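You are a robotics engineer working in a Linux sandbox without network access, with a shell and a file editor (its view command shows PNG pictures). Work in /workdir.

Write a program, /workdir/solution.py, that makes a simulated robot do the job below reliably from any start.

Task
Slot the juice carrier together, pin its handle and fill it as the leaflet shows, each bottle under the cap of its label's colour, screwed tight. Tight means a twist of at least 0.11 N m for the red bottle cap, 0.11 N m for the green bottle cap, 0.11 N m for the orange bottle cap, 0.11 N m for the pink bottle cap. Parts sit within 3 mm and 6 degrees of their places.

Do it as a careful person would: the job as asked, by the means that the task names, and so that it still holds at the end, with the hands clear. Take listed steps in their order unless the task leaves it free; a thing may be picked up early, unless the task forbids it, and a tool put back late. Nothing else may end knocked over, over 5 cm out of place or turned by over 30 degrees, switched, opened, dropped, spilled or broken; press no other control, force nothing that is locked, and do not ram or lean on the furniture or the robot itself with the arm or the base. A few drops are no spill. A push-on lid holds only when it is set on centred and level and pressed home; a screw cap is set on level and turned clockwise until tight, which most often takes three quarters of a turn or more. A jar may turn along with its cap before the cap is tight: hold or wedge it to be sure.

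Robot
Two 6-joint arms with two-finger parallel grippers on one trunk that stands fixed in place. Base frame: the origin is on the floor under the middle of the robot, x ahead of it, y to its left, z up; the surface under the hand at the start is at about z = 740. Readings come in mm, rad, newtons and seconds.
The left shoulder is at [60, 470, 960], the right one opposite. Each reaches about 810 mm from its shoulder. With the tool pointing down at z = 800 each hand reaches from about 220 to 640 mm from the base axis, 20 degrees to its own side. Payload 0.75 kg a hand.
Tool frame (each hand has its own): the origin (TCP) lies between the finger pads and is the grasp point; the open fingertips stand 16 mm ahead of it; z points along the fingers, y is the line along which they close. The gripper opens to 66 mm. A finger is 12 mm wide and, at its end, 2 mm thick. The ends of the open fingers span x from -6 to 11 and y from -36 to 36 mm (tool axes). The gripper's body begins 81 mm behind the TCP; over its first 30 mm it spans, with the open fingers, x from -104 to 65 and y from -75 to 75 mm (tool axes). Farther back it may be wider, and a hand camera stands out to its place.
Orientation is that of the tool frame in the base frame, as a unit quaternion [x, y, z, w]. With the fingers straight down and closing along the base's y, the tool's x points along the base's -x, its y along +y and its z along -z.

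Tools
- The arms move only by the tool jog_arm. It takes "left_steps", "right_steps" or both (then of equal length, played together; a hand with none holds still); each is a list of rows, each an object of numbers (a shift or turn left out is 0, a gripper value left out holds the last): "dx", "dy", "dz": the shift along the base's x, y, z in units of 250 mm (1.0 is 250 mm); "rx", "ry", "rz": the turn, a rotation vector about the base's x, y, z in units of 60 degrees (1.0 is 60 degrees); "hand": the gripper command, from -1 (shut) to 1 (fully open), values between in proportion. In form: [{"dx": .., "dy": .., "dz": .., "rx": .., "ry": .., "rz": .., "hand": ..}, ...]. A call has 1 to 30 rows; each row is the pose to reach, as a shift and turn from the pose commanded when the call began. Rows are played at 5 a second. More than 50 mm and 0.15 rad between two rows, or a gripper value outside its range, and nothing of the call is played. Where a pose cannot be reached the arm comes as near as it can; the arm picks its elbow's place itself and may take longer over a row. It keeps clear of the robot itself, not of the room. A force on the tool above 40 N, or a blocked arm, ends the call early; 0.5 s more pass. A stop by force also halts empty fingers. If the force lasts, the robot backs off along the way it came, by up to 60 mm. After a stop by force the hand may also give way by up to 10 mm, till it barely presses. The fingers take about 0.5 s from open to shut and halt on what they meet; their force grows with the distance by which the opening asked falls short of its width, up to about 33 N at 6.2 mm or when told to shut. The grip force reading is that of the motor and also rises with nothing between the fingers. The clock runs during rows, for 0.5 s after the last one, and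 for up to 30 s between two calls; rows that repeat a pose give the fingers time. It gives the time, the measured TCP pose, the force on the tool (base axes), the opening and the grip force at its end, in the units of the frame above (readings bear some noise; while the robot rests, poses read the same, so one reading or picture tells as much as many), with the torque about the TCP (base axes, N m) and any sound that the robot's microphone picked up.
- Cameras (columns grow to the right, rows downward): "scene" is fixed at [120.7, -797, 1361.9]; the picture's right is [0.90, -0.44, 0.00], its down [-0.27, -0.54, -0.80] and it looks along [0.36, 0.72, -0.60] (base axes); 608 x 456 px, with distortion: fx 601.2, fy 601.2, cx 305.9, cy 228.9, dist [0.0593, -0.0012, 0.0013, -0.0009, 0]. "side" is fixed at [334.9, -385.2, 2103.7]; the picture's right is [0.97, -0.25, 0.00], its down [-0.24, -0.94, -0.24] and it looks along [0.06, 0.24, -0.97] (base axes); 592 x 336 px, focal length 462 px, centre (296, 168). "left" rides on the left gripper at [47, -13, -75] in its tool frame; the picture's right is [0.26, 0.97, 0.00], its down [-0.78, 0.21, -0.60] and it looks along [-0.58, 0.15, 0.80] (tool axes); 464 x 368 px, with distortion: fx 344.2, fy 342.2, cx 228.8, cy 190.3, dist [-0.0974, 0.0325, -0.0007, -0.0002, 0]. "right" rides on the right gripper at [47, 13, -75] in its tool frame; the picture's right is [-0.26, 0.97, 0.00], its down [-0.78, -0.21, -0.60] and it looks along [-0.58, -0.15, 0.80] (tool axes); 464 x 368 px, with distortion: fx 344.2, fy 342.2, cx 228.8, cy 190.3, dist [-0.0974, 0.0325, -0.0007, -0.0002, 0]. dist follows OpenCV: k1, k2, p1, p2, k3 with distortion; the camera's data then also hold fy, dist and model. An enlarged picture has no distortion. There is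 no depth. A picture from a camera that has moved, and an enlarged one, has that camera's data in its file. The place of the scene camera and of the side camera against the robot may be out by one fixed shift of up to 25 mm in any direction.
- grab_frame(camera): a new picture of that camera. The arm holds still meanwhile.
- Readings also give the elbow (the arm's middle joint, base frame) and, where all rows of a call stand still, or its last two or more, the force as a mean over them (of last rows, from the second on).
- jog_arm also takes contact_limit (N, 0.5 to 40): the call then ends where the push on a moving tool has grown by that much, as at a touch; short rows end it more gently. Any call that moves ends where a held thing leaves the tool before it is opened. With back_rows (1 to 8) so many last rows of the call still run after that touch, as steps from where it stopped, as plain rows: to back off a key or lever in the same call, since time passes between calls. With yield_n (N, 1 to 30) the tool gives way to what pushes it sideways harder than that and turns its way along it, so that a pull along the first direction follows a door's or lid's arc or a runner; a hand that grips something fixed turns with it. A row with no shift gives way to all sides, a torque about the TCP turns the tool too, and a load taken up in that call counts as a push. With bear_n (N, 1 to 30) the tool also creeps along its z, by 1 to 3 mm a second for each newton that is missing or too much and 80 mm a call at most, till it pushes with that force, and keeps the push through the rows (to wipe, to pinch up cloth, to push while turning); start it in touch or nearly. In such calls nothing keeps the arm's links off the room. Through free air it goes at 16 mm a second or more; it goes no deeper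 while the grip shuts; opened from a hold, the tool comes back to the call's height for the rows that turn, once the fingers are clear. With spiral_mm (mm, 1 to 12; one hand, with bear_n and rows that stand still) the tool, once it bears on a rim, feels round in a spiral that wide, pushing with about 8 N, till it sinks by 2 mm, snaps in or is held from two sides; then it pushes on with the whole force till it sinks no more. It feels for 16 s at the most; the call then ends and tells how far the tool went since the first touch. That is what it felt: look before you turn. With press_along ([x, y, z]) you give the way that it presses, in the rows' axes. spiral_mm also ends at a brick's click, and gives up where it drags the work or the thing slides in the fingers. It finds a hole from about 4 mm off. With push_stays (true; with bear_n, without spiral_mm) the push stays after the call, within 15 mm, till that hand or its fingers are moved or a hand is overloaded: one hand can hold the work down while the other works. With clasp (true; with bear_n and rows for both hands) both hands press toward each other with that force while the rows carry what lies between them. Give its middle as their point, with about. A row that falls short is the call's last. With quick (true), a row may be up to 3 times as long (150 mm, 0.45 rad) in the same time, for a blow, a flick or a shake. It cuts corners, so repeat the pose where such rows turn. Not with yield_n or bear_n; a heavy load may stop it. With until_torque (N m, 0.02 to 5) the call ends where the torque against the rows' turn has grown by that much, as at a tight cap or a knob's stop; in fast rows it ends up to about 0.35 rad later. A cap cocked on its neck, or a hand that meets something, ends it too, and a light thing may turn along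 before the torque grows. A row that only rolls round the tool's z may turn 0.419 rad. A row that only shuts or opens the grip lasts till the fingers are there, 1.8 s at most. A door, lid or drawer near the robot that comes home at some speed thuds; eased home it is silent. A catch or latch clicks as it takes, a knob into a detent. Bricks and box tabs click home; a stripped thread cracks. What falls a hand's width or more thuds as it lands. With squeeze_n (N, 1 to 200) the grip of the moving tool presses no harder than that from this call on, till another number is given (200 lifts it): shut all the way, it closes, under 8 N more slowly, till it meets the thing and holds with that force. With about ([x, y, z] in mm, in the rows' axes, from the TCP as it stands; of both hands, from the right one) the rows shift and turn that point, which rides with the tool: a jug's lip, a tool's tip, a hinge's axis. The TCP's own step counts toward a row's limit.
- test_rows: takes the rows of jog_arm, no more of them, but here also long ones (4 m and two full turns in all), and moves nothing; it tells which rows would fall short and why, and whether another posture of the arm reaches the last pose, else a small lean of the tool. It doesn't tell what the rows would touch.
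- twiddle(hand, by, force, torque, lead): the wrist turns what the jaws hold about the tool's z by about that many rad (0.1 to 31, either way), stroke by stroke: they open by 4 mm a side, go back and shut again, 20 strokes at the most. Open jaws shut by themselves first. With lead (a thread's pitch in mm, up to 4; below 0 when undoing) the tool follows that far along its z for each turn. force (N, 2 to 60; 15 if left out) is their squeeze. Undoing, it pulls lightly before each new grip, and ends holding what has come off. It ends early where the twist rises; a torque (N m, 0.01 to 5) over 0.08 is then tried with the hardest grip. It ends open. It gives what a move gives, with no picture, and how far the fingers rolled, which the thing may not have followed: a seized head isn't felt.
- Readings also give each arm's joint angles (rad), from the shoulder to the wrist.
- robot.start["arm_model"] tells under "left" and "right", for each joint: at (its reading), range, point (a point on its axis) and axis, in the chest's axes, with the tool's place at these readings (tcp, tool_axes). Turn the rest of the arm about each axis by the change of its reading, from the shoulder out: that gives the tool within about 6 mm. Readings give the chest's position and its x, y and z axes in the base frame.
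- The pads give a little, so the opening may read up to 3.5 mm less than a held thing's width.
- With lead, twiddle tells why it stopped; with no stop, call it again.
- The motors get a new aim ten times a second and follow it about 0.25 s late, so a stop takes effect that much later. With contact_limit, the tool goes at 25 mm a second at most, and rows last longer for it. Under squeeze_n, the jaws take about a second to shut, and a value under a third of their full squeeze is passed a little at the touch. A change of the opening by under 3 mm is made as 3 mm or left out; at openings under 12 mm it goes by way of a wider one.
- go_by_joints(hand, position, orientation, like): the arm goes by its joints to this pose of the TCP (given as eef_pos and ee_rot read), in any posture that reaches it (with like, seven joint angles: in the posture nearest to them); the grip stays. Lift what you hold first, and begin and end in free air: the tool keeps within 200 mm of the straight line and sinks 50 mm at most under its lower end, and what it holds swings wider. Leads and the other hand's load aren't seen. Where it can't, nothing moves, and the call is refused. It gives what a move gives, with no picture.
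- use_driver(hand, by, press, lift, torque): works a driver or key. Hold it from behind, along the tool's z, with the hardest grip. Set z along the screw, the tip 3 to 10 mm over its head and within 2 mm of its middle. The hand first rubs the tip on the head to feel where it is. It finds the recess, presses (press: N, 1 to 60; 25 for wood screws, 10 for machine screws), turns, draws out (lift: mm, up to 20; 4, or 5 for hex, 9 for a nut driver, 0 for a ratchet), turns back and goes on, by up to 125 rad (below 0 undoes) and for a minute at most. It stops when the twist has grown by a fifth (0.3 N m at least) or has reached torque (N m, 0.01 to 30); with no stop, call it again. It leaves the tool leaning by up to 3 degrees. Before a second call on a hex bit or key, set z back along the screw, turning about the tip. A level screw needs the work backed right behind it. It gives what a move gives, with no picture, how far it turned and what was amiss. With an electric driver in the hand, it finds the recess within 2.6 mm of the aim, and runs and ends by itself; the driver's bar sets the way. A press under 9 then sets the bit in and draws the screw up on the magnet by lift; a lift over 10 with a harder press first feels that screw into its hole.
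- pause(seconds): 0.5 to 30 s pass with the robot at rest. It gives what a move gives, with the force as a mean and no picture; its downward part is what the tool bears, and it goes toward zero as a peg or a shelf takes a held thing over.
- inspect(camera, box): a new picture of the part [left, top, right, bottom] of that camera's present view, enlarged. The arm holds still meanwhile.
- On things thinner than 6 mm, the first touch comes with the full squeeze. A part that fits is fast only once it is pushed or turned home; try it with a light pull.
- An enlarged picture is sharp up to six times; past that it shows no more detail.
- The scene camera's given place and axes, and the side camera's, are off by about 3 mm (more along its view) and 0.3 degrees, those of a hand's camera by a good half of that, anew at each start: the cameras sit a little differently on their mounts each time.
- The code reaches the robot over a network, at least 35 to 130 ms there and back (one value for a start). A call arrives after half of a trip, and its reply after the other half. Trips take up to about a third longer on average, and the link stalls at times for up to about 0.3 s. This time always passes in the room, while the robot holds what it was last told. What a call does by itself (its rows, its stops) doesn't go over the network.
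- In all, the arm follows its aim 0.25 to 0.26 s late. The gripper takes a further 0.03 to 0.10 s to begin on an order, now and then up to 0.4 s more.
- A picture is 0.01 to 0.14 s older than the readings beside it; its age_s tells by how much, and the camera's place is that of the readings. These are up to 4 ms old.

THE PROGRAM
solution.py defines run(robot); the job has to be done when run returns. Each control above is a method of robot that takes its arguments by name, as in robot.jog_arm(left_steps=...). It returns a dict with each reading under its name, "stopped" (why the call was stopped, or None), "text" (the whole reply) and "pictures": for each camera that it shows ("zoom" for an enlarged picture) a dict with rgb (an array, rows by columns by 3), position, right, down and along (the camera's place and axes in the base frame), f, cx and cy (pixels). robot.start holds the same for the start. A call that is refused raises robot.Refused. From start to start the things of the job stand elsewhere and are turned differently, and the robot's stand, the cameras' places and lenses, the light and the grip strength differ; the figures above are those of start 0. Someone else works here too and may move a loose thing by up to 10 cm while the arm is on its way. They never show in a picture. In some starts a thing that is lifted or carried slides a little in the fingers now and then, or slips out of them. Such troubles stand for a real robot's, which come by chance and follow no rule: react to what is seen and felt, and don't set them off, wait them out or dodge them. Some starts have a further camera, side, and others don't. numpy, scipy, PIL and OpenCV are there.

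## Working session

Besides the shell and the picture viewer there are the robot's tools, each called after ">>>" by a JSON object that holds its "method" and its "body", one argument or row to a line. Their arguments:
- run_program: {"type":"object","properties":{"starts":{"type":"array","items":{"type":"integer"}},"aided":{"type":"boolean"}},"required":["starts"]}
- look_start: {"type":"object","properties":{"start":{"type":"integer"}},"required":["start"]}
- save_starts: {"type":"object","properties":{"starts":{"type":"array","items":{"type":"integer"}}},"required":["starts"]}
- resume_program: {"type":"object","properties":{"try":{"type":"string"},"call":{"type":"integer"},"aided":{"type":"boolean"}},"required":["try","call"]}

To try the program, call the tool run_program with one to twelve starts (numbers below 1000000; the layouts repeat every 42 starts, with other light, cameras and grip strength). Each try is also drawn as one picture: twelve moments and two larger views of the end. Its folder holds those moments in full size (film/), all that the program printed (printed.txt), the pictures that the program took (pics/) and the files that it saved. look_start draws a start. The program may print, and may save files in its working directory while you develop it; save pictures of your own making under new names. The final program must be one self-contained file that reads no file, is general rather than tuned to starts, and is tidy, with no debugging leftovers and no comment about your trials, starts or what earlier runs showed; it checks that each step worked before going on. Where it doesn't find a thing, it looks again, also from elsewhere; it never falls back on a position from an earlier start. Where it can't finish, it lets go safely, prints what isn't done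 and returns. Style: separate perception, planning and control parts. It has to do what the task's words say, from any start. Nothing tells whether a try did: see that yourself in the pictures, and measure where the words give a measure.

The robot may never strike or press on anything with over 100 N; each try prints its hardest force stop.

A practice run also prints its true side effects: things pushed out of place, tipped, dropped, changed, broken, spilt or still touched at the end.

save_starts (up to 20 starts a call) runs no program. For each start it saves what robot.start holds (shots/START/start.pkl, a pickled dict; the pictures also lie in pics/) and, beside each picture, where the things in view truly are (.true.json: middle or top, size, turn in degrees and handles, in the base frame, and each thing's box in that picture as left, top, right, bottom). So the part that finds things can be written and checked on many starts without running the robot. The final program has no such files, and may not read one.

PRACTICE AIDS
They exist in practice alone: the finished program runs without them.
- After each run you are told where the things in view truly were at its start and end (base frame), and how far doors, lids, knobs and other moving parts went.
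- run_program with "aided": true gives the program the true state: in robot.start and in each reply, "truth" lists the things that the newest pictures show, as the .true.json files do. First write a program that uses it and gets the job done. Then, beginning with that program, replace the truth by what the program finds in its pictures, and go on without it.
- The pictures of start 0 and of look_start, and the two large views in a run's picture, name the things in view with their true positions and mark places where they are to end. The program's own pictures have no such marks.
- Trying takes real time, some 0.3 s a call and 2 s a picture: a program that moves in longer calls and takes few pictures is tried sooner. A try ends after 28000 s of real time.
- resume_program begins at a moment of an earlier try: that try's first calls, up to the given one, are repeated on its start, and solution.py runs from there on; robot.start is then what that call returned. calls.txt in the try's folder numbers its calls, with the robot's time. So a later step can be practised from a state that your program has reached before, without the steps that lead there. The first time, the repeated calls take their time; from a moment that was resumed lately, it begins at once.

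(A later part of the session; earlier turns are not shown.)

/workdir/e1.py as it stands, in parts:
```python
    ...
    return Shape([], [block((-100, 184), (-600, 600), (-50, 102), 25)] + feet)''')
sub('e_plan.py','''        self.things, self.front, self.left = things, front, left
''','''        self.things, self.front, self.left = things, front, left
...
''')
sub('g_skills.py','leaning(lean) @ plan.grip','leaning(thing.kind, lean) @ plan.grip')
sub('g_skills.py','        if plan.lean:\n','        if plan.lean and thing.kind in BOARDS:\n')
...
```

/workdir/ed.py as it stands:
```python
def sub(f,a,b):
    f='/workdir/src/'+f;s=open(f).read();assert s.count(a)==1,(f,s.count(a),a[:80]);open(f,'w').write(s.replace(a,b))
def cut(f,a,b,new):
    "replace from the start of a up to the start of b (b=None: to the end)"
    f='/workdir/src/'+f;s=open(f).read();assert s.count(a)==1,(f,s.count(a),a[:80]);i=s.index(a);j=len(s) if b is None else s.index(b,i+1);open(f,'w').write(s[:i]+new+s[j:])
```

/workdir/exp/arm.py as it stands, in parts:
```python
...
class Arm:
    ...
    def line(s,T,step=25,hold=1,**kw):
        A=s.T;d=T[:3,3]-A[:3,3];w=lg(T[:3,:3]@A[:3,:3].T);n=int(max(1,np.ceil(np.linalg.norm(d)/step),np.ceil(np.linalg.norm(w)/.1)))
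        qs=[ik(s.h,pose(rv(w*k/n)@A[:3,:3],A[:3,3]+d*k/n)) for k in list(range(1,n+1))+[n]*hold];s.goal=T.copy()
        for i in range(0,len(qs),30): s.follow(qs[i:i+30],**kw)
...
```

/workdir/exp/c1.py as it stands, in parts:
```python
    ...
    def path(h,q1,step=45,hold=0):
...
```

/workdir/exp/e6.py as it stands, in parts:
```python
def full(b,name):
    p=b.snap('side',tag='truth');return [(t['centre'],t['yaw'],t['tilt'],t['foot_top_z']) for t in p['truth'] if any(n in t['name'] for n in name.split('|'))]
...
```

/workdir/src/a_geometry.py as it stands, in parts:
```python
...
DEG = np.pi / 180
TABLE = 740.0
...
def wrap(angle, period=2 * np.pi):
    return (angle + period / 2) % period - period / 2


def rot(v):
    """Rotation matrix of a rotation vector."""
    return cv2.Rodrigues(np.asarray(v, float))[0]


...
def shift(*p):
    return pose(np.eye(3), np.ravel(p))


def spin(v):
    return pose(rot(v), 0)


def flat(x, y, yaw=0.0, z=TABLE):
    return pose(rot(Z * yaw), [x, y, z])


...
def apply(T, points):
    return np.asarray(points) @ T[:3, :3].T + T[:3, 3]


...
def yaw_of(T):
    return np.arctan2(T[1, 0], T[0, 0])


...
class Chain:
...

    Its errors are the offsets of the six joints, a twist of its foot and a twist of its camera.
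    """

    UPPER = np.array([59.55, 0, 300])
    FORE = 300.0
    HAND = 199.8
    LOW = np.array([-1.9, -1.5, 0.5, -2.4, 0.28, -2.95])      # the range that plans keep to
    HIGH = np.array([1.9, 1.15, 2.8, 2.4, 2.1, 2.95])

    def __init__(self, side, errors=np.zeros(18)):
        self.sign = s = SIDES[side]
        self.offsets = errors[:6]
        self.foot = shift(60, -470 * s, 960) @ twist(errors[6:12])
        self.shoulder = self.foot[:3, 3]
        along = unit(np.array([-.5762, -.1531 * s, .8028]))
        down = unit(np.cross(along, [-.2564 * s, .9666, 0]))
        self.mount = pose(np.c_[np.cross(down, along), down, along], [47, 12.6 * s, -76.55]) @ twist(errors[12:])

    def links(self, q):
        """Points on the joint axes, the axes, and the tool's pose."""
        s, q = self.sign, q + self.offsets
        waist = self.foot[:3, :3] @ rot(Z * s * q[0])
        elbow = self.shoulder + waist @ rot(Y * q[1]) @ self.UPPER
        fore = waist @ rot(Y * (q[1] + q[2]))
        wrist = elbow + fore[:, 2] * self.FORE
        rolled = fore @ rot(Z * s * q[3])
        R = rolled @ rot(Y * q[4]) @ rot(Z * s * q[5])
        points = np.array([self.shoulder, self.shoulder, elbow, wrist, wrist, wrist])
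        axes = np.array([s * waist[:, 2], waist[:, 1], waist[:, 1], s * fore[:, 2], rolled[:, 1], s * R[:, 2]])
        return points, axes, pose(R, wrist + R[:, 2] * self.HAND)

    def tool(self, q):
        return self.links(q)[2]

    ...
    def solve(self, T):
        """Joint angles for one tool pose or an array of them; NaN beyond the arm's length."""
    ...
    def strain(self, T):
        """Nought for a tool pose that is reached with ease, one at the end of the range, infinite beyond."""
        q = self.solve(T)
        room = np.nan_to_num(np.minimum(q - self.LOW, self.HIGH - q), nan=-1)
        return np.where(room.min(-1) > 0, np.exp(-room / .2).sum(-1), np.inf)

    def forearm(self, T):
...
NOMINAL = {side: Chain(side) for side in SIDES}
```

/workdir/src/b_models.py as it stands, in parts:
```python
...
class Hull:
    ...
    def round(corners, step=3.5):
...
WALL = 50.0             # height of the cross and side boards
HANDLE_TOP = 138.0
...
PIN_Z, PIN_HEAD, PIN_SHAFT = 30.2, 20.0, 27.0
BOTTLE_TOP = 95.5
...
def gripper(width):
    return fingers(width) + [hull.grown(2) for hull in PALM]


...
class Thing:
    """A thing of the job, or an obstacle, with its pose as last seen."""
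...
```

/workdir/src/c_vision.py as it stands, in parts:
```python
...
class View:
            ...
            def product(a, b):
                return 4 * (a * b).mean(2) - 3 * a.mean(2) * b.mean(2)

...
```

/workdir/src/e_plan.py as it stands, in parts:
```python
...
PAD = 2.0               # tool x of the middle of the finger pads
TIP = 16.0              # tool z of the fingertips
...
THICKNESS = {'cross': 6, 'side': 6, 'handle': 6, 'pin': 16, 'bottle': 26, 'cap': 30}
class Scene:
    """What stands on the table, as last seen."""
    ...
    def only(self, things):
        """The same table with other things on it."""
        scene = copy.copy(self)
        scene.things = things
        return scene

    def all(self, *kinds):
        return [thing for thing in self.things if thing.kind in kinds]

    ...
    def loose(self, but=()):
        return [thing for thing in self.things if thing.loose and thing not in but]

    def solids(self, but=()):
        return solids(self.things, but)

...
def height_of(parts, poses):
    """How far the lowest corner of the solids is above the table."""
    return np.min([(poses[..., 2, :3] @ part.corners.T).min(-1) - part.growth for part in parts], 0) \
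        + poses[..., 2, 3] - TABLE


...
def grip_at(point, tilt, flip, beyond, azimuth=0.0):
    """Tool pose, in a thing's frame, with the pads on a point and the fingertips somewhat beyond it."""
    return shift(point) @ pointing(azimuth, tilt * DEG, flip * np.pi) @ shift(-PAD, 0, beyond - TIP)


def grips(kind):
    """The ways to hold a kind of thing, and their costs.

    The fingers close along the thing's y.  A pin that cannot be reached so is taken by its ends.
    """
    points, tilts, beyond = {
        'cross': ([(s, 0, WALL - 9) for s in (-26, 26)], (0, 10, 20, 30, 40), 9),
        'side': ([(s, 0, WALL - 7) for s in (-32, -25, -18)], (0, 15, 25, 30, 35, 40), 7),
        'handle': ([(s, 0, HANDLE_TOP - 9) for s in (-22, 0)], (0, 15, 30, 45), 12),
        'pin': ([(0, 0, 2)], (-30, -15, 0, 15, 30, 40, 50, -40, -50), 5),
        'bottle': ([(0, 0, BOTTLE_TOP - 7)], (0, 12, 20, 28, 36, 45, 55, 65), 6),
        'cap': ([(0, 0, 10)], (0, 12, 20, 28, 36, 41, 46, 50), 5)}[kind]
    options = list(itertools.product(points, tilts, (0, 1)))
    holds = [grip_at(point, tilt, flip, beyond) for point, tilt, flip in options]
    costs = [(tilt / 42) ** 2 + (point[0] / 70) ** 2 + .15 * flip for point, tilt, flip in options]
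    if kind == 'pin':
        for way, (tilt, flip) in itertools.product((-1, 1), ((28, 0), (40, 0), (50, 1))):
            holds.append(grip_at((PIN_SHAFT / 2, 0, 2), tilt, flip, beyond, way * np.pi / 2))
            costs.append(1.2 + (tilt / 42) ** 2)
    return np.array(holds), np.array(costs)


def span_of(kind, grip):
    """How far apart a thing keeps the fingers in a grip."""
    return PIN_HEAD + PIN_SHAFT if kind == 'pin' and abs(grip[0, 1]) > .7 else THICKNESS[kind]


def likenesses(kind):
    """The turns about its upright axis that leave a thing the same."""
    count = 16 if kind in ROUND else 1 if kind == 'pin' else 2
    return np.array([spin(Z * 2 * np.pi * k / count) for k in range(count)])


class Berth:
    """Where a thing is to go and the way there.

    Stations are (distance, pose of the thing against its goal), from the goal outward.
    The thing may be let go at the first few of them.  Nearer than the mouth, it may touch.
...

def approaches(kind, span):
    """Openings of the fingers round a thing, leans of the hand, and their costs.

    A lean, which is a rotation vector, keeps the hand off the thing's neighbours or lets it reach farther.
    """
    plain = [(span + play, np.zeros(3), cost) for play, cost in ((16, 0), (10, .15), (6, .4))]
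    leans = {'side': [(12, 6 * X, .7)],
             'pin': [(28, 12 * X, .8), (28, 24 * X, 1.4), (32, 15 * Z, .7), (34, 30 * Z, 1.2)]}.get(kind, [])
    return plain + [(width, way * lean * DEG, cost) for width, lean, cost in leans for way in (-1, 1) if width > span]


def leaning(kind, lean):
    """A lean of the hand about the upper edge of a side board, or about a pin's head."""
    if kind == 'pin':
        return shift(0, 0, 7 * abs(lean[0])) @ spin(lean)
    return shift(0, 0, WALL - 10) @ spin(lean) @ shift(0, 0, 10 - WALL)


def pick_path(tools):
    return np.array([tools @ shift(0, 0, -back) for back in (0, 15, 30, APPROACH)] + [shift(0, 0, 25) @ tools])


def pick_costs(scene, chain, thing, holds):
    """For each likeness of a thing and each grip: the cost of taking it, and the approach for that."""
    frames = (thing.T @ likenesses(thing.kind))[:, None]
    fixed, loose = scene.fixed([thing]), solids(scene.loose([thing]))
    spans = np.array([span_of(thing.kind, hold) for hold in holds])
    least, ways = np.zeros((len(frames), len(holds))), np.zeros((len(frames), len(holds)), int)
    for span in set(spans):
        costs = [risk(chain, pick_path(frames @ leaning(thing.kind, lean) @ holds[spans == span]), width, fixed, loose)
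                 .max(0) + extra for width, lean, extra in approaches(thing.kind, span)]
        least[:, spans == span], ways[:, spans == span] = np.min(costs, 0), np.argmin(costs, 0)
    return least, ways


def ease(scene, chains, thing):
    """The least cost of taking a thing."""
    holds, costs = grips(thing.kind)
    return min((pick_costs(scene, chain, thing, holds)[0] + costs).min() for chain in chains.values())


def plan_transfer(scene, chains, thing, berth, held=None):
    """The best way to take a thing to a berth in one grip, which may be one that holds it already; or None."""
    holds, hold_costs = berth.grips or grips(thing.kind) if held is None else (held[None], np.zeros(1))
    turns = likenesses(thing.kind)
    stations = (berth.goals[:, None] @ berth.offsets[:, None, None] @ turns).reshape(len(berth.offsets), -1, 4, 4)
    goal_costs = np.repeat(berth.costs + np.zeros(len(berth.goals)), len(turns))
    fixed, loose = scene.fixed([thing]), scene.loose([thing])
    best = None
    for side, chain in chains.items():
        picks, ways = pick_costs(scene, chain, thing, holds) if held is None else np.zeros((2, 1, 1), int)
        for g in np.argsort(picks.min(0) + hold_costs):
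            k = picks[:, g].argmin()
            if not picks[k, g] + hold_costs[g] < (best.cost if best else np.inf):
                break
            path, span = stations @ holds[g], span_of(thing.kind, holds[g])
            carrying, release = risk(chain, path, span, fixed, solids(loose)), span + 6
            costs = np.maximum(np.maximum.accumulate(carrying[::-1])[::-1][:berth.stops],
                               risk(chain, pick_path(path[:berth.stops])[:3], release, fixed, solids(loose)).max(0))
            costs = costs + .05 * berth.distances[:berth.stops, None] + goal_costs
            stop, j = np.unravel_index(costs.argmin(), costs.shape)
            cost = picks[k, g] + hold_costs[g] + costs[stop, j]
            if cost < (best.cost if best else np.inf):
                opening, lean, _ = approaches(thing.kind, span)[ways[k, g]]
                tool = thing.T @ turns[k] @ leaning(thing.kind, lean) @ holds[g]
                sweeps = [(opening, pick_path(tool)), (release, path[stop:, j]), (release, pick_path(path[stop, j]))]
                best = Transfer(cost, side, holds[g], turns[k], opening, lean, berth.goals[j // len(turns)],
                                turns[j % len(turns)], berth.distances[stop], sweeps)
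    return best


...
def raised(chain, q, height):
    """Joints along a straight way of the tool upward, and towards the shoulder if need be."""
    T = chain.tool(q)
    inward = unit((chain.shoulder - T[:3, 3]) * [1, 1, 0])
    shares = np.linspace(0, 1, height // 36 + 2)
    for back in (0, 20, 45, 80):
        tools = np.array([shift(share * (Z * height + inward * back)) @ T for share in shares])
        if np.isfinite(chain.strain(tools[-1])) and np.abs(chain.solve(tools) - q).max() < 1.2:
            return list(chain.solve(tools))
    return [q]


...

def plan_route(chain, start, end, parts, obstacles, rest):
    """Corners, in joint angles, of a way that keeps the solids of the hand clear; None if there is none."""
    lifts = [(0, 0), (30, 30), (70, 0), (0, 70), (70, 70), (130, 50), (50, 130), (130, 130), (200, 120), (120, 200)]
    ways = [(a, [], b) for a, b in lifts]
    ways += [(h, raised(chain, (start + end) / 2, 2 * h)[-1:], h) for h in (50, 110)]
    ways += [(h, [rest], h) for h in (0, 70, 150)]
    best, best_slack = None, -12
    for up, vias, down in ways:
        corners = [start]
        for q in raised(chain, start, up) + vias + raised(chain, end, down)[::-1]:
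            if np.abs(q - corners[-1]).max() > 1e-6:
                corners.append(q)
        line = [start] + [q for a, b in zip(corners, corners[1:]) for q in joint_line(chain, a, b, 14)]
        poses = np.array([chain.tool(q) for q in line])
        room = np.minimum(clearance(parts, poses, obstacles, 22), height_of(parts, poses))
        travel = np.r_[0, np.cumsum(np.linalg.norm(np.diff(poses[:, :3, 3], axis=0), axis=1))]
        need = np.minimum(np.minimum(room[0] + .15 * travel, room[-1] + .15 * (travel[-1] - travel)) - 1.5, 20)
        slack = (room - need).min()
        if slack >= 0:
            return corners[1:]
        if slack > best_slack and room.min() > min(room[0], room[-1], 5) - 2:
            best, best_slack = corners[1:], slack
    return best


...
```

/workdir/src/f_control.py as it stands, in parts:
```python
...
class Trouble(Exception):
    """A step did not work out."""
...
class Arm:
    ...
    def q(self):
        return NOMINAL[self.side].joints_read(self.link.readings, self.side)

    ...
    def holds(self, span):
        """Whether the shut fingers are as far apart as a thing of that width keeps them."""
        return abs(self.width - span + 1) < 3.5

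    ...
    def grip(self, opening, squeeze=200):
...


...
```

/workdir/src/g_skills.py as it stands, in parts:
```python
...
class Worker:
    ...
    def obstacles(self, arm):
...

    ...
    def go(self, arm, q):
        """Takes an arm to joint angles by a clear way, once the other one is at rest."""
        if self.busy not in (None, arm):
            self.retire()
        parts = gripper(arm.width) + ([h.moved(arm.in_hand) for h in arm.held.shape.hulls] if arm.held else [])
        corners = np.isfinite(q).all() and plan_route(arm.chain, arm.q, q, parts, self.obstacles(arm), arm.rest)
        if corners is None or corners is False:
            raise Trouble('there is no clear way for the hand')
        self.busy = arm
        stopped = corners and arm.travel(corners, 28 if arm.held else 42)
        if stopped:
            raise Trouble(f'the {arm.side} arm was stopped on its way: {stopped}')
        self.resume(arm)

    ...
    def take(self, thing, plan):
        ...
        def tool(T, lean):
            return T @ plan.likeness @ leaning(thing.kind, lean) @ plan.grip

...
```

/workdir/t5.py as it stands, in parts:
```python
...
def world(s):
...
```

```bash
cd /workdir && cat > t25.py <<'E'
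from t5 import *
for s in map(int,sys.argv[1:]):
    sc,ch=world(s)
    for t in sc.loose():
        bare=sc.only([t]+sc.all('stand','rack','leaflet'))
        if ease(bare,ch,t)<3.5: continue
        for side,c in ch.items():
            r=np.hypot(*(c.shoulder-t.T[:3,3])[:2])
            if r>790: continue
            out=np.arctan2(*(t.T[:3,3]-c.shoulder)[1::-1])
            print(s,t,t.T[:2,3].round(),side,'r%.0f'%r,'rel yaw %.0f'%(wrap(yaw_of(t.T)-out)/DEG),'offs',(c.offsets/DEG).round(1), 'ease',ease(bare,ch,t))
            z={'pin':2,'cap':10,'bottle':BOTTLE_TOP-7}[t.kind]
            for az in (0,12):
              for tilt in (40,45,50,55,60,65,70):
                T=shift(t.T[:3,3])@grip_at((0,0,z),tilt,0,5,out+az*DEG);P_=pick_path(T);q=c.solve(P_)
                print('   az',az,'tilt',tilt,'q1 %.2f q2 %.2f q4 %.2f..%.2f'%(q[:,1].max(),q[:,2].min(),q[:,4].min(),q[0,4]),'h %.1f'%height_of(gripper(40),T))
E
python t25.py 2 3 15 16 20
```

```text
2 pin [601.   6.] left r713 rel yaw -93 offs [-0.1  0.2  0.1  0.7  1.  -1.7] ease inf
   az 0 tilt 40 q1 1.17 q2 0.76 q4 0.40..0.49 h 2.3
   az 0 tilt 45 q1 1.13 q2 0.90 q4 0.22..0.31 h 2.2
   az 0 tilt 50 q1 1.11 q2 0.99 q4 0.05..0.15 h 2.2
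   az 0 tilt 55 q1 1.10 q2 1.07 q4 -0.01..-0.01 h 0.9
   az 0 tilt 60 q1 1.11 q2 1.12 q4 0.09..0.12 h -7.9
   az 0 tilt 65 q1 1.12 q2 1.16 q4 0.23..0.26 h -16.6
   az 0 tilt 70 q1 1.15 q2 1.18 q4 0.36..0.39 h -25.1
   az 12 tilt 40 q1 1.20 q2 0.72 q4 0.46..0.55 h 2.3
   az 12 tilt 45 q1 1.15 q2 0.86 q4 0.32..0.39 h 2.2
   az 12 tilt 50 q1 1.13 q2 0.96 q4 0.23..0.27 h 2.2
   az 12 tilt 55 q1 1.12 q2 1.03 q4 0.21..0.21 h 0.9
   az 12 tilt 60 q1 1.12 q2 1.08 q4 0.23..0.24 h -7.9
   az 12 tilt 65 q1 1.14 q2 1.12 q4 0.31..0.33 h -16.6
   az 12 tilt 70 q1 1.16 q2 1.14 q4 0.42..0.44 h -25.1
2 pin [601.   6.] right r721 rel yaw -175 offs [-0.6 -0.3  0.3  2.1  0.8  3.8] ease inf
   az 0 tilt 40 q1 1.23 q2 0.66 q4 0.43..0.54 h 2.3
   az 0 tilt 45 q1 1.17 q2 0.81 q4 0.25..0.35 h 2.2
   az 0 tilt 50 q1 1.15 q2 0.92 q4 0.08..0.18 h 2.2
   az 0 tilt 55 q1 1.14 q2 1.00 q4 -0.01..0.03 h 0.9
   az 0 tilt 60 q1 1.14 q2 1.06 q4 0.06..0.09 h -7.9
   az 0 tilt 65 q1 1.15 q2 1.10 q4 0.20..0.23 h -16.6
   az 0 tilt 70 q1 1.17 q2 1.12 q4 0.34..0.36 h -25.1
   az 12 tilt 40 q1 1.25 q2 0.61 q4 0.50..0.60 h 2.3
   az 12 tilt 45 q1 1.20 q2 0.77 q4 0.35..0.43 h 2.2
   az 12 tilt 50 q1 1.17 q2 0.88 q4 0.24..0.30 h 2.2
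   az 12 tilt 55 q1 1.15 q2 0.96 q4 0.22..0.22 h 0.9
   az 12 tilt 60 q1 1.16 q2 1.02 q4 0.23..0.23 h -7.9
   az 12 tilt 65 q1 1.17 q2 1.06 q4 0.30..0.31 h -16.6
   az 12 tilt 70 q1 1.19 q2 1.08 q4 0.40..0.41 h -25.1
3 green bottle [669.  -9.] left r775 rel yaw 38 offs [-0.   0.2  0.2 -0.6  1.4 -0.6] ease inf
   az 0 tilt 40 q1 nan q2 nan q4 nan..nan h 80.8
   az 0 tilt 45 q1 nan q2 nan q4 nan..nan h 80.7
   az 0 tilt 50 q1 nan q2 nan q4 nan..nan h 80.7
   az 0 tilt 55 q1 1.30 q2 0.37 q4 0.25..0.48 h 79.4
   az 0 tilt 60 q1 1.22 q2 0.59 q4 0.08..0.26 h 70.6
   az 0 tilt 65 q1 1.19 q2 0.71 q4 -0.01..0.08 h 61.9
   az 0 tilt 70 q1 1.18 q2 0.78 q4 -0.01..0.02 h 53.4
   az 12 tilt 40 q1 nan q2 nan q4 nan..nan h 80.8
   az 12 tilt 45 q1 nan q2 nan q4 nan..nan h 80.7
   az 12 tilt 50 q1 nan q2 nan q4 nan..nan h 80.7
   az 12 tilt 55 q1 nan q2 nan q4 nan..nan h 79.4
   az 12 tilt 60 q1 1.26 q2 0.50 q4 0.26..0.39 h 70.6
   az 12 tilt 65 q1 1.23 q2 0.63 q4 0.24..0.27 h 61.9
   az 12 tilt 70 q1 1.22 q2 0.71 q4 0.24..0.24 h 53.4
3 green bottle [669.  -9.] right r765 rel yaw -37 offs [-1.2 -0.5 -0.1  3.6  1.4 -2.4] ease inf
   az 0 tilt 40 q1 nan q2 nan q4 nan..nan h 80.8
   az 0 tilt 45 q1 nan q2 nan q4 nan..nan h 80.7
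   az 0 tilt 50 q1 1.31 q2 0.26 q4 0.40..0.63 h 80.7
   az 0 tilt 55 q1 1.19 q2 0.60 q4 0.21..0.37 h 79.4
   az 0 tilt 60 q1 1.15 q2 0.74 q4 0.04..0.19 h 70.6
   az 0 tilt 65 q1 1.14 q2 0.83 q4 -0.02..0.03 h 61.9
   az 0 tilt 70 q1 1.14 q2 0.89 q4 0.04..0.07 h 53.4
   az 12 tilt 40 q1 nan q2 nan q4 nan..nan h 80.8
   az 12 tilt 45 q1 nan q2 nan q4 nan..nan h 80.7
   az 12 tilt 50 q1 nan q2 nan q4 nan..nan h 80.7
   az 12 tilt 55 q1 1.24 q2 0.51 q4 0.34..0.48 h 79.4
   az 12 tilt 60 q1 1.19 q2 0.67 q4 0.25..0.33 h 70.6
   az 12 tilt 65 q1 1.17 q2 0.77 q4 0.23..0.24 h 61.9
   az 12 tilt 70 q1 1.17 q2 0.83 q4 0.24..0.24 h 53.4
3 pink cap [664.  99.] left r709 rel yaw 32 offs [-0.   0.2  0.2 -0.6  1.4 -0.6] ease 3.5161407856367815
   az 0 tilt 40 q1 1.15 q2 0.81 q4 0.37..0.45 h 2.3
   az 0 tilt 45 q1 1.11 q2 0.94 q4 0.20..0.28 h 2.2
   az 0 tilt 50 q1 1.09 q2 1.03 q4 0.03..0.12 h 2.2
   az 0 tilt 55 q1 1.09 q2 1.10 q4 -0.02..-0.02 h 0.9
   az 0 tilt 60 q1 1.09 q2 1.15 q4 0.10..0.13 h -7.9
   az 0 tilt 65 q1 1.11 q2 1.19 q4 0.24..0.27 h -16.6
   az 0 tilt 70 q1 1.13 q2 1.21 q4 0.37..0.40 h -25.1
   az 12 tilt 40 q1 1.17 q2 0.77 q4 0.44..0.51 h 2.3
   az 12 tilt 45 q1 1.13 q2 0.90 q4 0.30..0.36 h 2.2
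   az 12 tilt 50 q1 1.11 q2 0.99 q4 0.21..0.25 h 2.2
   az 12 tilt 55 q1 1.10 q2 1.06 q4 0.20..0.20 h 0.9
   az 12 tilt 60 q1 1.11 q2 1.11 q4 0.23..0.24 h -7.9
   az 12 tilt 65 q1 1.12 q2 1.15 q4 0.31..0.33 h -16.6
   az 12 tilt 70 q1 1.15 q2 1.17 q4 0.42..0.44 h -25.1
3 red cap [672. -90.] right r722 rel yaw -32 offs [-1.2 -0.5 -0.1  3.6  1.4 -2.4] ease inf
   az 0 tilt 40 q1 1.23 q2 0.66 q4 0.43..0.54 h 2.3
   az 0 tilt 45 q1 1.18 q2 0.82 q4 0.25..0.35 h 2.2
   az 0 tilt 50 q1 1.15 q2 0.93 q4 0.08..0.18 h 2.2
   az 0 tilt 55 q1 1.14 q2 1.01 q4 -0.02..0.02 h 0.9
   az 0 tilt 60 q1 1.14 q2 1.07 q4 0.05..0.08 h -7.9
   az 0 tilt 65 q1 1.15 q2 1.11 q4 0.19..0.22 h -16.6
   az 0 tilt 70 q1 1.17 q2 1.13 q4 0.32..0.35 h -25.1
   az 12 tilt 40 q1 1.26 q2 0.61 q4 0.49..0.60 h 2.3
   az 12 tilt 45 q1 1.20 q2 0.77 q4 0.34..0.43 h 2.2
   az 12 tilt 50 q1 1.17 q2 0.88 q4 0.24..0.29 h 2.2
   az 12 tilt 55 q1 1.16 q2 0.97 q4 0.21..0.22 h 0.9
   az 12 tilt 60 q1 1.16 q2 1.02 q4 0.22..0.22 h -7.9
   az 12 tilt 65 q1 1.17 q2 1.06 q4 0.28..0.30 h -16.6
   az 12 tilt 70 q1 1.19 q2 1.09 q4 0.38..0.40 h -25.1
15 pin [692. 111.] left r729 rel yaw -126 offs [ 0.2  0.  -0.  -0.2 -1.9  0.5] ease inf
   az 0 tilt 40 q1 1.29 q2 0.54 q4 0.52..0.65 h 2.3
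   az 0 tilt 45 q1 1.21 q2 0.73 q4 0.33..0.45 h 2.2
   az 0 tilt 50 q1 1.18 q2 0.85 q4 0.16..0.27 h 2.2
   az 0 tilt 55 q1 1.16 q2 0.94 q4 0.04..0.11 h 0.9
   az 0 tilt 60 q1 1.16 q2 1.00 q4 0.08..0.10 h -7.9
   az 0 tilt 65 q1 1.17 q2 1.05 q4 0.22..0.24 h -16.6
   az 0 tilt 70 q1 1.19 q2 1.07 q4 0.35..0.38 h -25.1
   az 12 tilt 40 q1 1.32 q2 0.46 q4 0.58..0.73 h 2.3
   az 12 tilt 45 q1 1.24 q2 0.67 q4 0.42..0.53 h 2.2
   az 12 tilt 50 q1 1.20 q2 0.80 q4 0.31..0.38 h 2.2
   az 12 tilt 55 q1 1.18 q2 0.89 q4 0.27..0.29 h 0.9
   az 12 tilt 60 q1 1.18 q2 0.96 q4 0.27..0.27 h -7.9
   az 12 tilt 65 q1 1.19 q2 1.00 q4 0.33..0.34 h -16.6
   az 12 tilt 70 q1 1.21 q2 1.02 q4 0.42..0.44 h -25.1
16 pin [641. -61.] left r787 rel yaw -1 offs [-0.2  0.2 -0.1  1.3 -0.5 -3.7] ease inf
   az 0 tilt 40 q1 nan q2 nan q4 nan..nan h 2.3
   az 0 tilt 45 q1 nan q2 nan q4 nan..nan h 2.2
   az 0 tilt 50 q1 nan q2 nan q4 nan..nan h 2.2
   az 0 tilt 55 q1 nan q2 nan q4 nan..nan h 0.9
   az 0 tilt 60 q1 nan q2 nan q4 nan..nan h -7.9
   az 0 tilt 65 q1 nan q2 nan q4 nan..nan h -16.6
   az 0 tilt 70 q1 1.55 q2 0.31 q4 0.03..0.08 h -25.1
   az 12 tilt 40 q1 nan q2 nan q4 nan..nan h 2.3
   az 12 tilt 45 q1 nan q2 nan q4 nan..nan h 2.2
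   az 12 tilt 50 q1 nan q2 nan q4 nan..nan h 2.2
   az 12 tilt 55 q1 nan q2 nan q4 nan..nan h 0.9
   az 12 tilt 60 q1 nan q2 nan q4 nan..nan h -7.9
   az 12 tilt 65 q1 nan q2 nan q4 nan..nan h -16.6
   az 12 tilt 70 q1 nan q2 nan q4 nan..nan h -25.1
16 pin [641. -61.] right r713 rel yaw -78 offs [ 0.2 -0.1 -0.2 -0.3 -0.4 -0.9] ease inf
   az 0 tilt 40 q1 1.17 q2 0.77 q4 0.42..0.51 h 2.3
   az 0 tilt 45 q1 1.13 q2 0.91 q4 0.25..0.33 h 2.2
   az 0 tilt 50 q1 1.11 q2 1.00 q4 0.08..0.17 h 2.2
   az 0 tilt 55 q1 1.10 q2 1.08 q4 0.02..0.02 h 0.9
   az 0 tilt 60 q1 1.10 q2 1.13 q4 0.11..0.14 h -7.9
   az 0 tilt 65 q1 1.12 q2 1.17 q4 0.25..0.28 h -16.6
   az 0 tilt 70 q1 1.14 q2 1.19 q4 0.39..0.41 h -25.1
   az 12 tilt 40 q1 1.19 q2 0.73 q4 0.49..0.57 h 2.3
   az 12 tilt 45 q1 1.15 q2 0.87 q4 0.35..0.42 h 2.2
   az 12 tilt 50 q1 1.12 q2 0.96 q4 0.25..0.29 h 2.2
   az 12 tilt 55 q1 1.12 q2 1.04 q4 0.24..0.24 h 0.9
   az 12 tilt 60 q1 1.12 q2 1.09 q4 0.26..0.27 h -7.9
   az 12 tilt 65 q1 1.13 q2 1.13 q4 0.34..0.36 h -16.6
   az 12 tilt 70 q1 1.16 q2 1.15 q4 0.44..0.46 h -25.1
20 green cap [622.  16.] left r724 rel yaw 39 offs [ 0.6  0.3 -0.1 -2.2 -0.  -1.3] ease inf
   az 0 tilt 40 q1 1.24 q2 0.63 q4 0.46..0.58 h 2.3
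   az 0 tilt 45 q1 1.18 q2 0.79 q4 0.28..0.38 h 2.2
   az 0 tilt 50 q1 1.15 q2 0.90 q4 0.11..0.21 h 2.2
   az 0 tilt 55 q1 1.14 q2 0.99 q4 0.01..0.06 h 0.9
   az 0 tilt 60 q1 1.14 q2 1.05 q4 0.06..0.09 h -7.9
   az 0 tilt 65 q1 1.15 q2 1.09 q4 0.21..0.23 h -16.6
   az 0 tilt 70 q1 1.17 q2 1.11 q4 0.34..0.36 h -25.1
   az 12 tilt 40 q1 1.27 q2 0.57 q4 0.53..0.64 h 2.3
   az 12 tilt 45 q1 1.20 q2 0.74 q4 0.37..0.46 h 2.2
   az 12 tilt 50 q1 1.17 q2 0.86 q4 0.26..0.32 h 2.2
   az 12 tilt 55 q1 1.16 q2 0.94 q4 0.23..0.24 h 0.9
   az 12 tilt 60 q1 1.16 q2 1.00 q4 0.24..0.24 h -7.9
   az 12 tilt 65 q1 1.17 q2 1.04 q4 0.30..0.32 h -16.6
   az 12 tilt 70 q1 1.19 q2 1.07 q4 0.40..0.42 h -25.1
20 green cap [622.  16.] right r742 rel yaw -41 offs [-0.1 -0.5 -0.  -0.   1.6 -0.8] ease inf
   az 0 tilt 40 q1 nan q2 nan q4 nan..nan h 2.3
   az 0 tilt 45 q1 1.30 q2 0.55 q4 0.33..0.49 h 2.2
   az 0 tilt 50 q1 1.24 q2 0.71 q4 0.15..0.29 h 2.2
   az 0 tilt 55 q1 1.21 q2 0.82 q4 -0.02..0.12 h 0.9
   az 0 tilt 60 q1 1.21 q2 0.90 q4 -0.02..-0.02 h -7.9
   az 0 tilt 65 q1 1.21 q2 0.95 q4 0.10..0.13 h -16.6
   az 0 tilt 70 q1 1.23 q2 0.98 q4 0.24..0.26 h -25.1
   az 12 tilt 40 q1 nan q2 nan q4 nan..nan h 2.3
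   az 12 tilt 45 q1 1.34 q2 0.46 q4 0.41..0.57 h 2.2
   az 12 tilt 50 q1 1.27 q2 0.65 q4 0.28..0.39 h 2.2
   az 12 tilt 55 q1 1.24 q2 0.77 q4 0.21..0.26 h 0.9
   az 12 tilt 60 q1 1.23 q2 0.85 q4 0.21..0.21 h -7.9
   az 12 tilt 65 q1 1.24 q2 0.90 q4 0.24..0.25 h -16.6
   az 12 tilt 70 q1 1.25 q2 0.93 q4 0.32..0.33 h -25.1
20 pin [622. -36.] left r758 rel yaw -45 offs [ 0.6  0.3 -0.1 -2.2 -0.  -1.3] ease inf
   az 0 tilt 40 q1 nan q2 nan q4 nan..nan h 2.3
   az 0 tilt 45 q1 nan q2 nan q4 nan..nan h 2.2
   az 0 tilt 50 q1 1.38 q2 0.41 q4 0.25..0.47 h 2.2
   az 0 tilt 55 q1 1.31 q2 0.61 q4 0.08..0.26 h 0.9
   az 0 tilt 60 q1 1.29 q2 0.72 q4 0.02..0.09 h -7.9
   az 0 tilt 65 q1 1.29 q2 0.78 q4 0.05..0.06 h -16.6
   az 0 tilt 70 q1 1.30 q2 0.82 q4 0.19..0.20 h -25.1
   az 12 tilt 40 q1 nan q2 nan q4 nan..nan h 2.3
   az 12 tilt 45 q1 nan q2 nan q4 nan..nan h 2.2
   az 12 tilt 50 q1 nan q2 nan q4 nan..nan h 2.2
   az 12 tilt 55 q1 1.36 q2 0.52 q4 0.26..0.38 h 0.9
   az 12 tilt 60 q1 1.32 q2 0.65 q4 0.25..0.27 h -7.9
   az 12 tilt 65 q1 1.32 q2 0.72 q4 0.25..0.25 h -16.6
   az 12 tilt 70 q1 1.33 q2 0.75 q4 0.30..0.30 h -25.1
20 pin [622. -36.] right r708 rel yaw -124 offs [-0.1 -0.5 -0.  -0.   1.6 -0.8] ease inf
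   az 0 tilt 40 q1 1.14 q2 0.83 q4 0.37..0.45 h 2.3
   az 0 tilt 45 q1 1.10 q2 0.95 q4 0.20..0.27 h 2.2
   az 0 tilt 50 q1 1.09 q2 1.04 q4 0.03..0.11 h 2.2
   az 0 tilt 55 q1 1.08 q2 1.11 q4 -0.02..-0.02 h 0.9
   az 0 tilt 60 q1 1.09 q2 1.17 q4 0.10..0.13 h -7.9
   az 0 tilt 65 q1 1.10 q2 1.20 q4 0.24..0.27 h -16.6
   az 0 tilt 70 q1 1.13 q2 1.22 q4 0.37..0.40 h -25.1
   az 12 tilt 40 q1 1.16 q2 0.79 q4 0.44..0.51 h 2.3
   az 12 tilt 45 q1 1.12 q2 0.91 q4 0.30..0.36 h 2.2
   az 12 tilt 50 q1 1.10 q2 1.01 q4 0.21..0.24 h 2.2
   az 12 tilt 55 q1 1.10 q2 1.08 q4 0.20..0.20 h 0.9
   az 12 tilt 60 q1 1.10 q2 1.13 q4 0.23..0.24 h -7.9
   az 12 tilt 65 q1 1.12 q2 1.16 q4 0.31..0.33 h -16.6
   az 12 tilt 70 q1 1.14 q2 1.18 q4 0.42..0.44 h -25.1
```

```bash
cd /workdir && cp -r src old/src_ctx11 && cat > /tmp/e2.py <<'E'
import sys;sys.path[:0]=['/workdir']
from ed import *
sub('a_geometry.py','''    HIGH = np.array([1.9, 1.15, 2.8, 2.4, 2.1, 2.95])
''','''    HIGH = np.array([1.9, 1.15, 2.8, 2.4, 2.1, 2.95])
    STRETCH = np.array([[0, 0, -.14, 0, -.16, 0], [0, .055, 0, 0, 0, 0]])      # what is added to it for far things
''')
sub('a_geometry.py','''        self.offsets = errors[:6]
''','''        self.offsets, self.limits = errors[:6], np.array([self.LOW, self.HIGH])
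''')
sub('a_geometry.py','''    def links(self, q):''','''    def stretched(self):
        """The same arm, allowed nearly to the ends of its joints' range."""
        chain = copy.copy(self)
        chain.limits = self.limits + self.STRETCH
        return chain

    def links(self, q):''')
sub('a_geometry.py','''        room = np.nan_to_num(np.minimum(q - self.LOW, self.HIGH - q), nan=-1)
        return np.where(room.min(-1) > 0, np.exp(-room / .2).sum(-1), np.inf)
''','''        within = ((q > self.limits[0]) & (q < self.limits[1])).all(-1)
        return np.where(within, np.exp(-np.minimum(q - self.LOW, self.HIGH - q) / .2).sum(-1), np.inf)
''')
cut('e_plan.py','def grips(kind):','def likenesses(kind):','''def grips(kind):
    """The ways to hold a kind of thing, and their costs.

    The fingers close along the thing's y.  A pin whose head cannot be reached so is taken by its shaft or its ends.
    """
    points, tilts, beyond = {
        'cross': ([(s, 0, WALL - 9) for s in (-26, 26)], (0, 10, 20, 30, 40), 9),
        'side': ([(s, 0, WALL - 7) for s in (-32, -25, -18)], (0, 15, 25, 30, 35, 40), 7),
        'handle': ([(s, 0, HANDLE_TOP - 9) for s in (-22, 0)], (0, 15, 30, 45), 12),
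        'pin': ([(0, 0, 2)], (-30, -15, 0, 15, 30), 5),
        'bottle': ([(0, 0, BOTTLE_TOP - 7)], (0, 12, 20, 28, 36, 45), 6),
        'cap': ([(0, 0, 10)], (0, 12, 20, 28, 36), 5)}[kind]
    options = [(*option, beyond, 0, 0) for option in itertools.product(points, tilts, (0, 1))]
    far = {'pin': (-50, -45, -40, 40, 45, 50), 'bottle': (55, 60), 'cap': (41, 46, 50)}.get(kind, ())
    options += [(points[0], tilt, 0, beyond, 0, 0) for tilt in far]
    if kind == 'pin':
        options += [((PIN_SHAFT, 0, .5), tilt, 0, 3.5, 0, 1) for tilt in far[:3]]
        options += [((PIN_SHAFT / 2, 0, 1), tilt, 0, 3.5, way * np.pi / 2, 1.2)
                    for way in (-1, 1) for tilt in (28, *far[3:])]
    return (np.array([grip_at(*option[:-1]) for option in options]),
            np.array([(tilt / 42) ** 2 + (point[0] / 70) ** 2 + .15 * flip + extra
                      for point, tilt, flip, *_, extra in options]))


def pads_of(grips):
    """Where the pads bear on a thing."""
    return (grips @ [PAD, 0, TIP - 4, 1])[..., :3]


def span_of(kind, grip):
    """How far apart a thing keeps the fingers in a grip."""
    if kind == 'pin' and abs(grip[0, 1]) > .7:
        return PIN_HEAD + PIN_SHAFT
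    return 6 if kind == 'pin' and pads_of(grip)[0] > PIN_SHAFT / 2 + 4 else THICKNESS[kind]


''')
cut('e_plan.py','def approaches(kind, span):','def pick_path(tools):','''def approaches(kind, span):
    """Openings of the fingers round a thing, leans of the hand, and their costs.

    A lean, which is a rotation vector, keeps the hand off the thing's neighbours or lets it reach farther.
    """
    plain = [(span + play, np.zeros(3), cost) for play, cost in ((16, 0), (10, .15), (6, .4))]
    leans = {('side', 6): [(12, 6 * X, .7)],
             ('pin', 16): [(28, 12 * X, .8), (28, 24 * X, 1.4), (32, 15 * Z, .7), (34, 28 * Z, 1.2), (34, 36 * Z, 2.2)],
             ('pin', 6): [(20, 15 * Z, .7), (24, 30 * Z, 1.2), (28, 42 * Z, 1.8)],
             ('pin', PIN_HEAD + PIN_SHAFT): [(span + 14, 9 * Z, .9)],
             ('bottle', span): [(span + 12, 8 * Z, .3)], ('cap', span): [(span + 12, 8 * Z, .3)]}.get((kind, span), [])
    return plain + [(width, way * lean * DEG, cost) for width, lean, cost in leans for way in (-1, 1)]


def leant(kind, grips, lean):
    """Grips with the hand leant about the upper edge of a side board, or about the spot where it takes a thing."""
    pivots = pads_of(grips) * X * (kind == 'pin') + Z * (WALL - 10) * (kind == 'side')
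    grips = spin(lean) @ grips
    grips[..., :3, 3] += pivots - pivots @ rot(lean).T + Z * 7 * abs(lean[0]) * (kind == 'pin')
    return grips


''')
sub('e_plan.py','''    frames = (thing.T @ likenesses(thing.kind))[:, None]
    fixed, loose = scene.fixed([thing]), solids(scene.loose([thing]))
    spans''','''    frames, chain = (thing.T @ likenesses(thing.kind))[:, None], chain.stretched() if thing.loose else chain
    fixed, loose = scene.fixed([thing]), solids(scene.loose([thing]))
    spans''')
sub('e_plan.py',"frames @ leaning(thing.kind, lean) @ holds[spans == span]","frames @ leant(thing.kind, holds[spans == span], lean)")
sub('e_plan.py',"thing.T @ turns[k] @ leaning(thing.kind, lean) @ holds[g]","thing.T @ turns[k] @ leant(thing.kind, holds[g], lean)")
sub('g_skills.py',"T @ plan.likeness @ leaning(thing.kind, lean) @ plan.grip","T @ plan.likeness @ leant(thing.kind, plan.grip, lean)")
sub('e_plan.py','''            return list(chain.solve(tools))
    return [q]
''','''            return list(chain.solve(tools))
    return [q, q - [0, height / np.linalg.norm((T[:3, 3] - chain.shoulder)[:2]), 0, 0, 0, 0]]
''')
sub('e_plan.py','''def plan_route(chain, start, end, parts, obstacles, rest):
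    """Corners, in joint angles, of a way that keeps the solids of the hand clear; None if there is none."""
''','''def plan_route(chain, start, end, parts, obstacles, rest, upright=None):
    """Corners, in joint angles, of a way that keeps the solids of the hand clear; None if there is none.

    Upright is a direction in the tool's frame that has to stay about so.
    """
''')
sub('e_plan.py','''        poses = np.array([chain.tool(q) for q in line])
        room =''','''        poses = np.array([chain.tool(q) for q in line])
        if upright is not None and (poses[:, 2, :3] @ upright).min() < np.cos(30 * DEG):
            continue
        room =''')
sub('g_skills.py','''        corners = np.isfinite(q).all() and plan_route(arm.chain, arm.q, q, parts, self.obstacles(arm), arm.rest)
        if corners is None or corners is False:
''','''        upright = arm.in_hand[:3, 2] if arm.held and arm.held.kind == 'bottle' else None
        if not np.isfinite(q).all():
            raise Trouble('a pose is out of reach')
        corners = plan_route(arm.chain, arm.q, q, parts, self.obstacles(arm), arm.rest, upright)
        if corners is None:
''')
E
python /tmp/e2.py && grep -n "leaning\|grips(.*)\[0\]\[\|holds\[4\]" src/*.py; time python t25.py 2 3 15 16 20 29 9 | grep -v az
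```

```text
src/e_plan.py:310:    tools = poses[:, None] @ turns @ (holds[4] if grip is None else grip)
src/e_plan.py:454:    grip = PIN_GRIP if thing.kind == 'pin' else grips(thing.kind)[0][6]
2 pin [601.   6.] left r713 rel yaw -93 offs [-0.1  0.2  0.1  0.7  1.  -1.7] ease 3.9369620066440025
2 pin [601.   6.] right r721 rel yaw -175 offs [-0.6 -0.3  0.3  2.1  0.8  3.8] ease 3.9369620066440025
3 green bottle [669.  -9.] left r775 rel yaw 38 offs [-0.   0.2  0.2 -0.6  1.4 -0.6] ease 4.652609552436033
3 green bottle [669.  -9.] right r765 rel yaw -37 offs [-1.2 -0.5 -0.1  3.6  1.4 -2.4] ease 4.652609552436033
15 pin [692. 111.] left r729 rel yaw -126 offs [ 0.2  0.  -0.  -0.2 -1.9  0.5] ease 7.211099565396523
16 pin [641. -61.] left r787 rel yaw -1 offs [-0.2  0.2 -0.1  1.3 -0.5 -3.7] ease 4.123012927259897
16 pin [641. -61.] right r713 rel yaw -78 offs [ 0.2 -0.1 -0.2 -0.3 -0.4 -0.9] ease 4.123012927259897
20 pin [622. -36.] left r758 rel yaw -45 offs [ 0.6  0.3 -0.1 -2.2 -0.  -1.3] ease 4.349606170026464
20 pin [622. -36.] right r708 rel yaw -124 offs [-0.1 -0.5 -0.  -0.   1.6 -0.8] ease 4.349606170026464
9 pin [623.  24.] left r720 rel yaw 109 offs [-0.6  0.2  0.   1.8 -1.3 -0.8] ease 4.42922247476665
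9 pin [623.  24.] right r748 rel yaw 30 offs [-0.1 -0.2  0.1 -0.4  0.1 -4. ] ease 4.42922247476665
real	0m3.506s
user	0m3.643s
sys	0m0.052s
```

```bash
cd /workdir && cat > t26.py <<'E'
from t5 import *
im=np.full((700,1300,3),255,np.uint8)
def px(x,y): return (int(650-y),int(800-x))
for r in (700,725,765):
    for y in (-470,470): cv2.circle(im,px(60,y),r,(200,200,200),1)
R={'pin':[],'cap':[],'bottle':[]}
for s in range(32):
    sc,ch=world(s)
    for t in sc.loose():
        p=apply(t.T,[13.5*(t.kind=='pin'),0,0]);cv2.circle(im,px(*p[:2]),4,{'pin':(0,0,0),'cap':(0,0,255),'bottle':(255,0,0)}[t.kind],-1)
        R[t.kind].append(min(np.hypot(*(c.shoulder-p)[:2]) for c in NOMINAL.values()))
    l=sc.all('leaflet')
    if l: cv2.line(im,px(*apply(l[0].T,[0,-210,0])[:2]),px(*apply(l[0].T,[0,210,0])[:2]),(0,180,0),1)
for k in R: print(k,np.sort(R[k])[-12:].round())
cv2.imwrite('v/a.png',im)
c=NOMINAL['right'];stand=Thing('stand',flat(0,0));fl=Thing('floor',flat(0,0))
for kind,rs in (('pin',(705,715,722,728,735)),('cap',(720,726,732,738)),('bottle',(755,765,770,775))):
  for r in rs:
    row=[]
    for yaw in range(0,190,10) if kind=='pin' else (0,4,8,11):
        th=Thing(kind,flat(60+r,-470,yaw*DEG,TABLE+8*(kind=='pin'))@shift(-13.5*(kind=='pin'),0,0))
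        row.append(ease(Scene([fl,th],200,500).only([th,stand]),{'right':c},th))
    print(kind,r,np.round(row,1))
E
python t26.py
```

```text
pin [571. 572. 589. 589. 592. 597. 663. 703. 708. 714. 714. 719.]
cap [639. 640. 659. 660. 661. 663. 677. 677. 696. 709. 721. 723.]
bottle [671. 671. 672. 676. 677. 679. 682. 689. 691. 693. 716. 764.]
pin 705 [2.3 2.3 2.2 2.6 3.1 3.6 4.1 3.8 3.7 3.7 3.7 3.8 4.3 4.7 4.2 3.7 3.4 3.3 4.1]
pin 715 [2.4 2.4 2.5 3.1 3.5 4.  5.1 4.2 4.  4.  4.  4.2 5.2 5.  4.7 4.4 3.7 3.8 4.3]
pin 722 [2.6 2.6 2.8 3.5 3.9 4.3 5.5 4.6 4.4 4.4 4.4 4.6 5.6 6.  5.2 4.6 3.9 4.  4.5]
pin 728 [2.8 2.8 3.1 3.7 4.2 5.3 inf 5.8 5.  4.6 5.  5.8 inf 6.3 5.5 6.  5.4 4.2 4.8]
pin 735 [3.2 3.2 3.9 4.2 4.8 5.8 inf inf 6.2 5.3 6.2 inf inf inf inf inf inf inf inf]
cap 720 [3.  3.  3.2 3.2]
cap 726 [3.4 3.4 3.4 3.7]
cap 732 [4.1 4.  3.9 4.3]
cap 738 [inf inf inf inf]
bottle 755 [3.8 3.8 3.7 3.7]
bottle 765 [4.3 4.3 4.6 4.5]
bottle 770 [inf 4.9 5.2 inf]
bottle 775 [inf inf inf inf]
```

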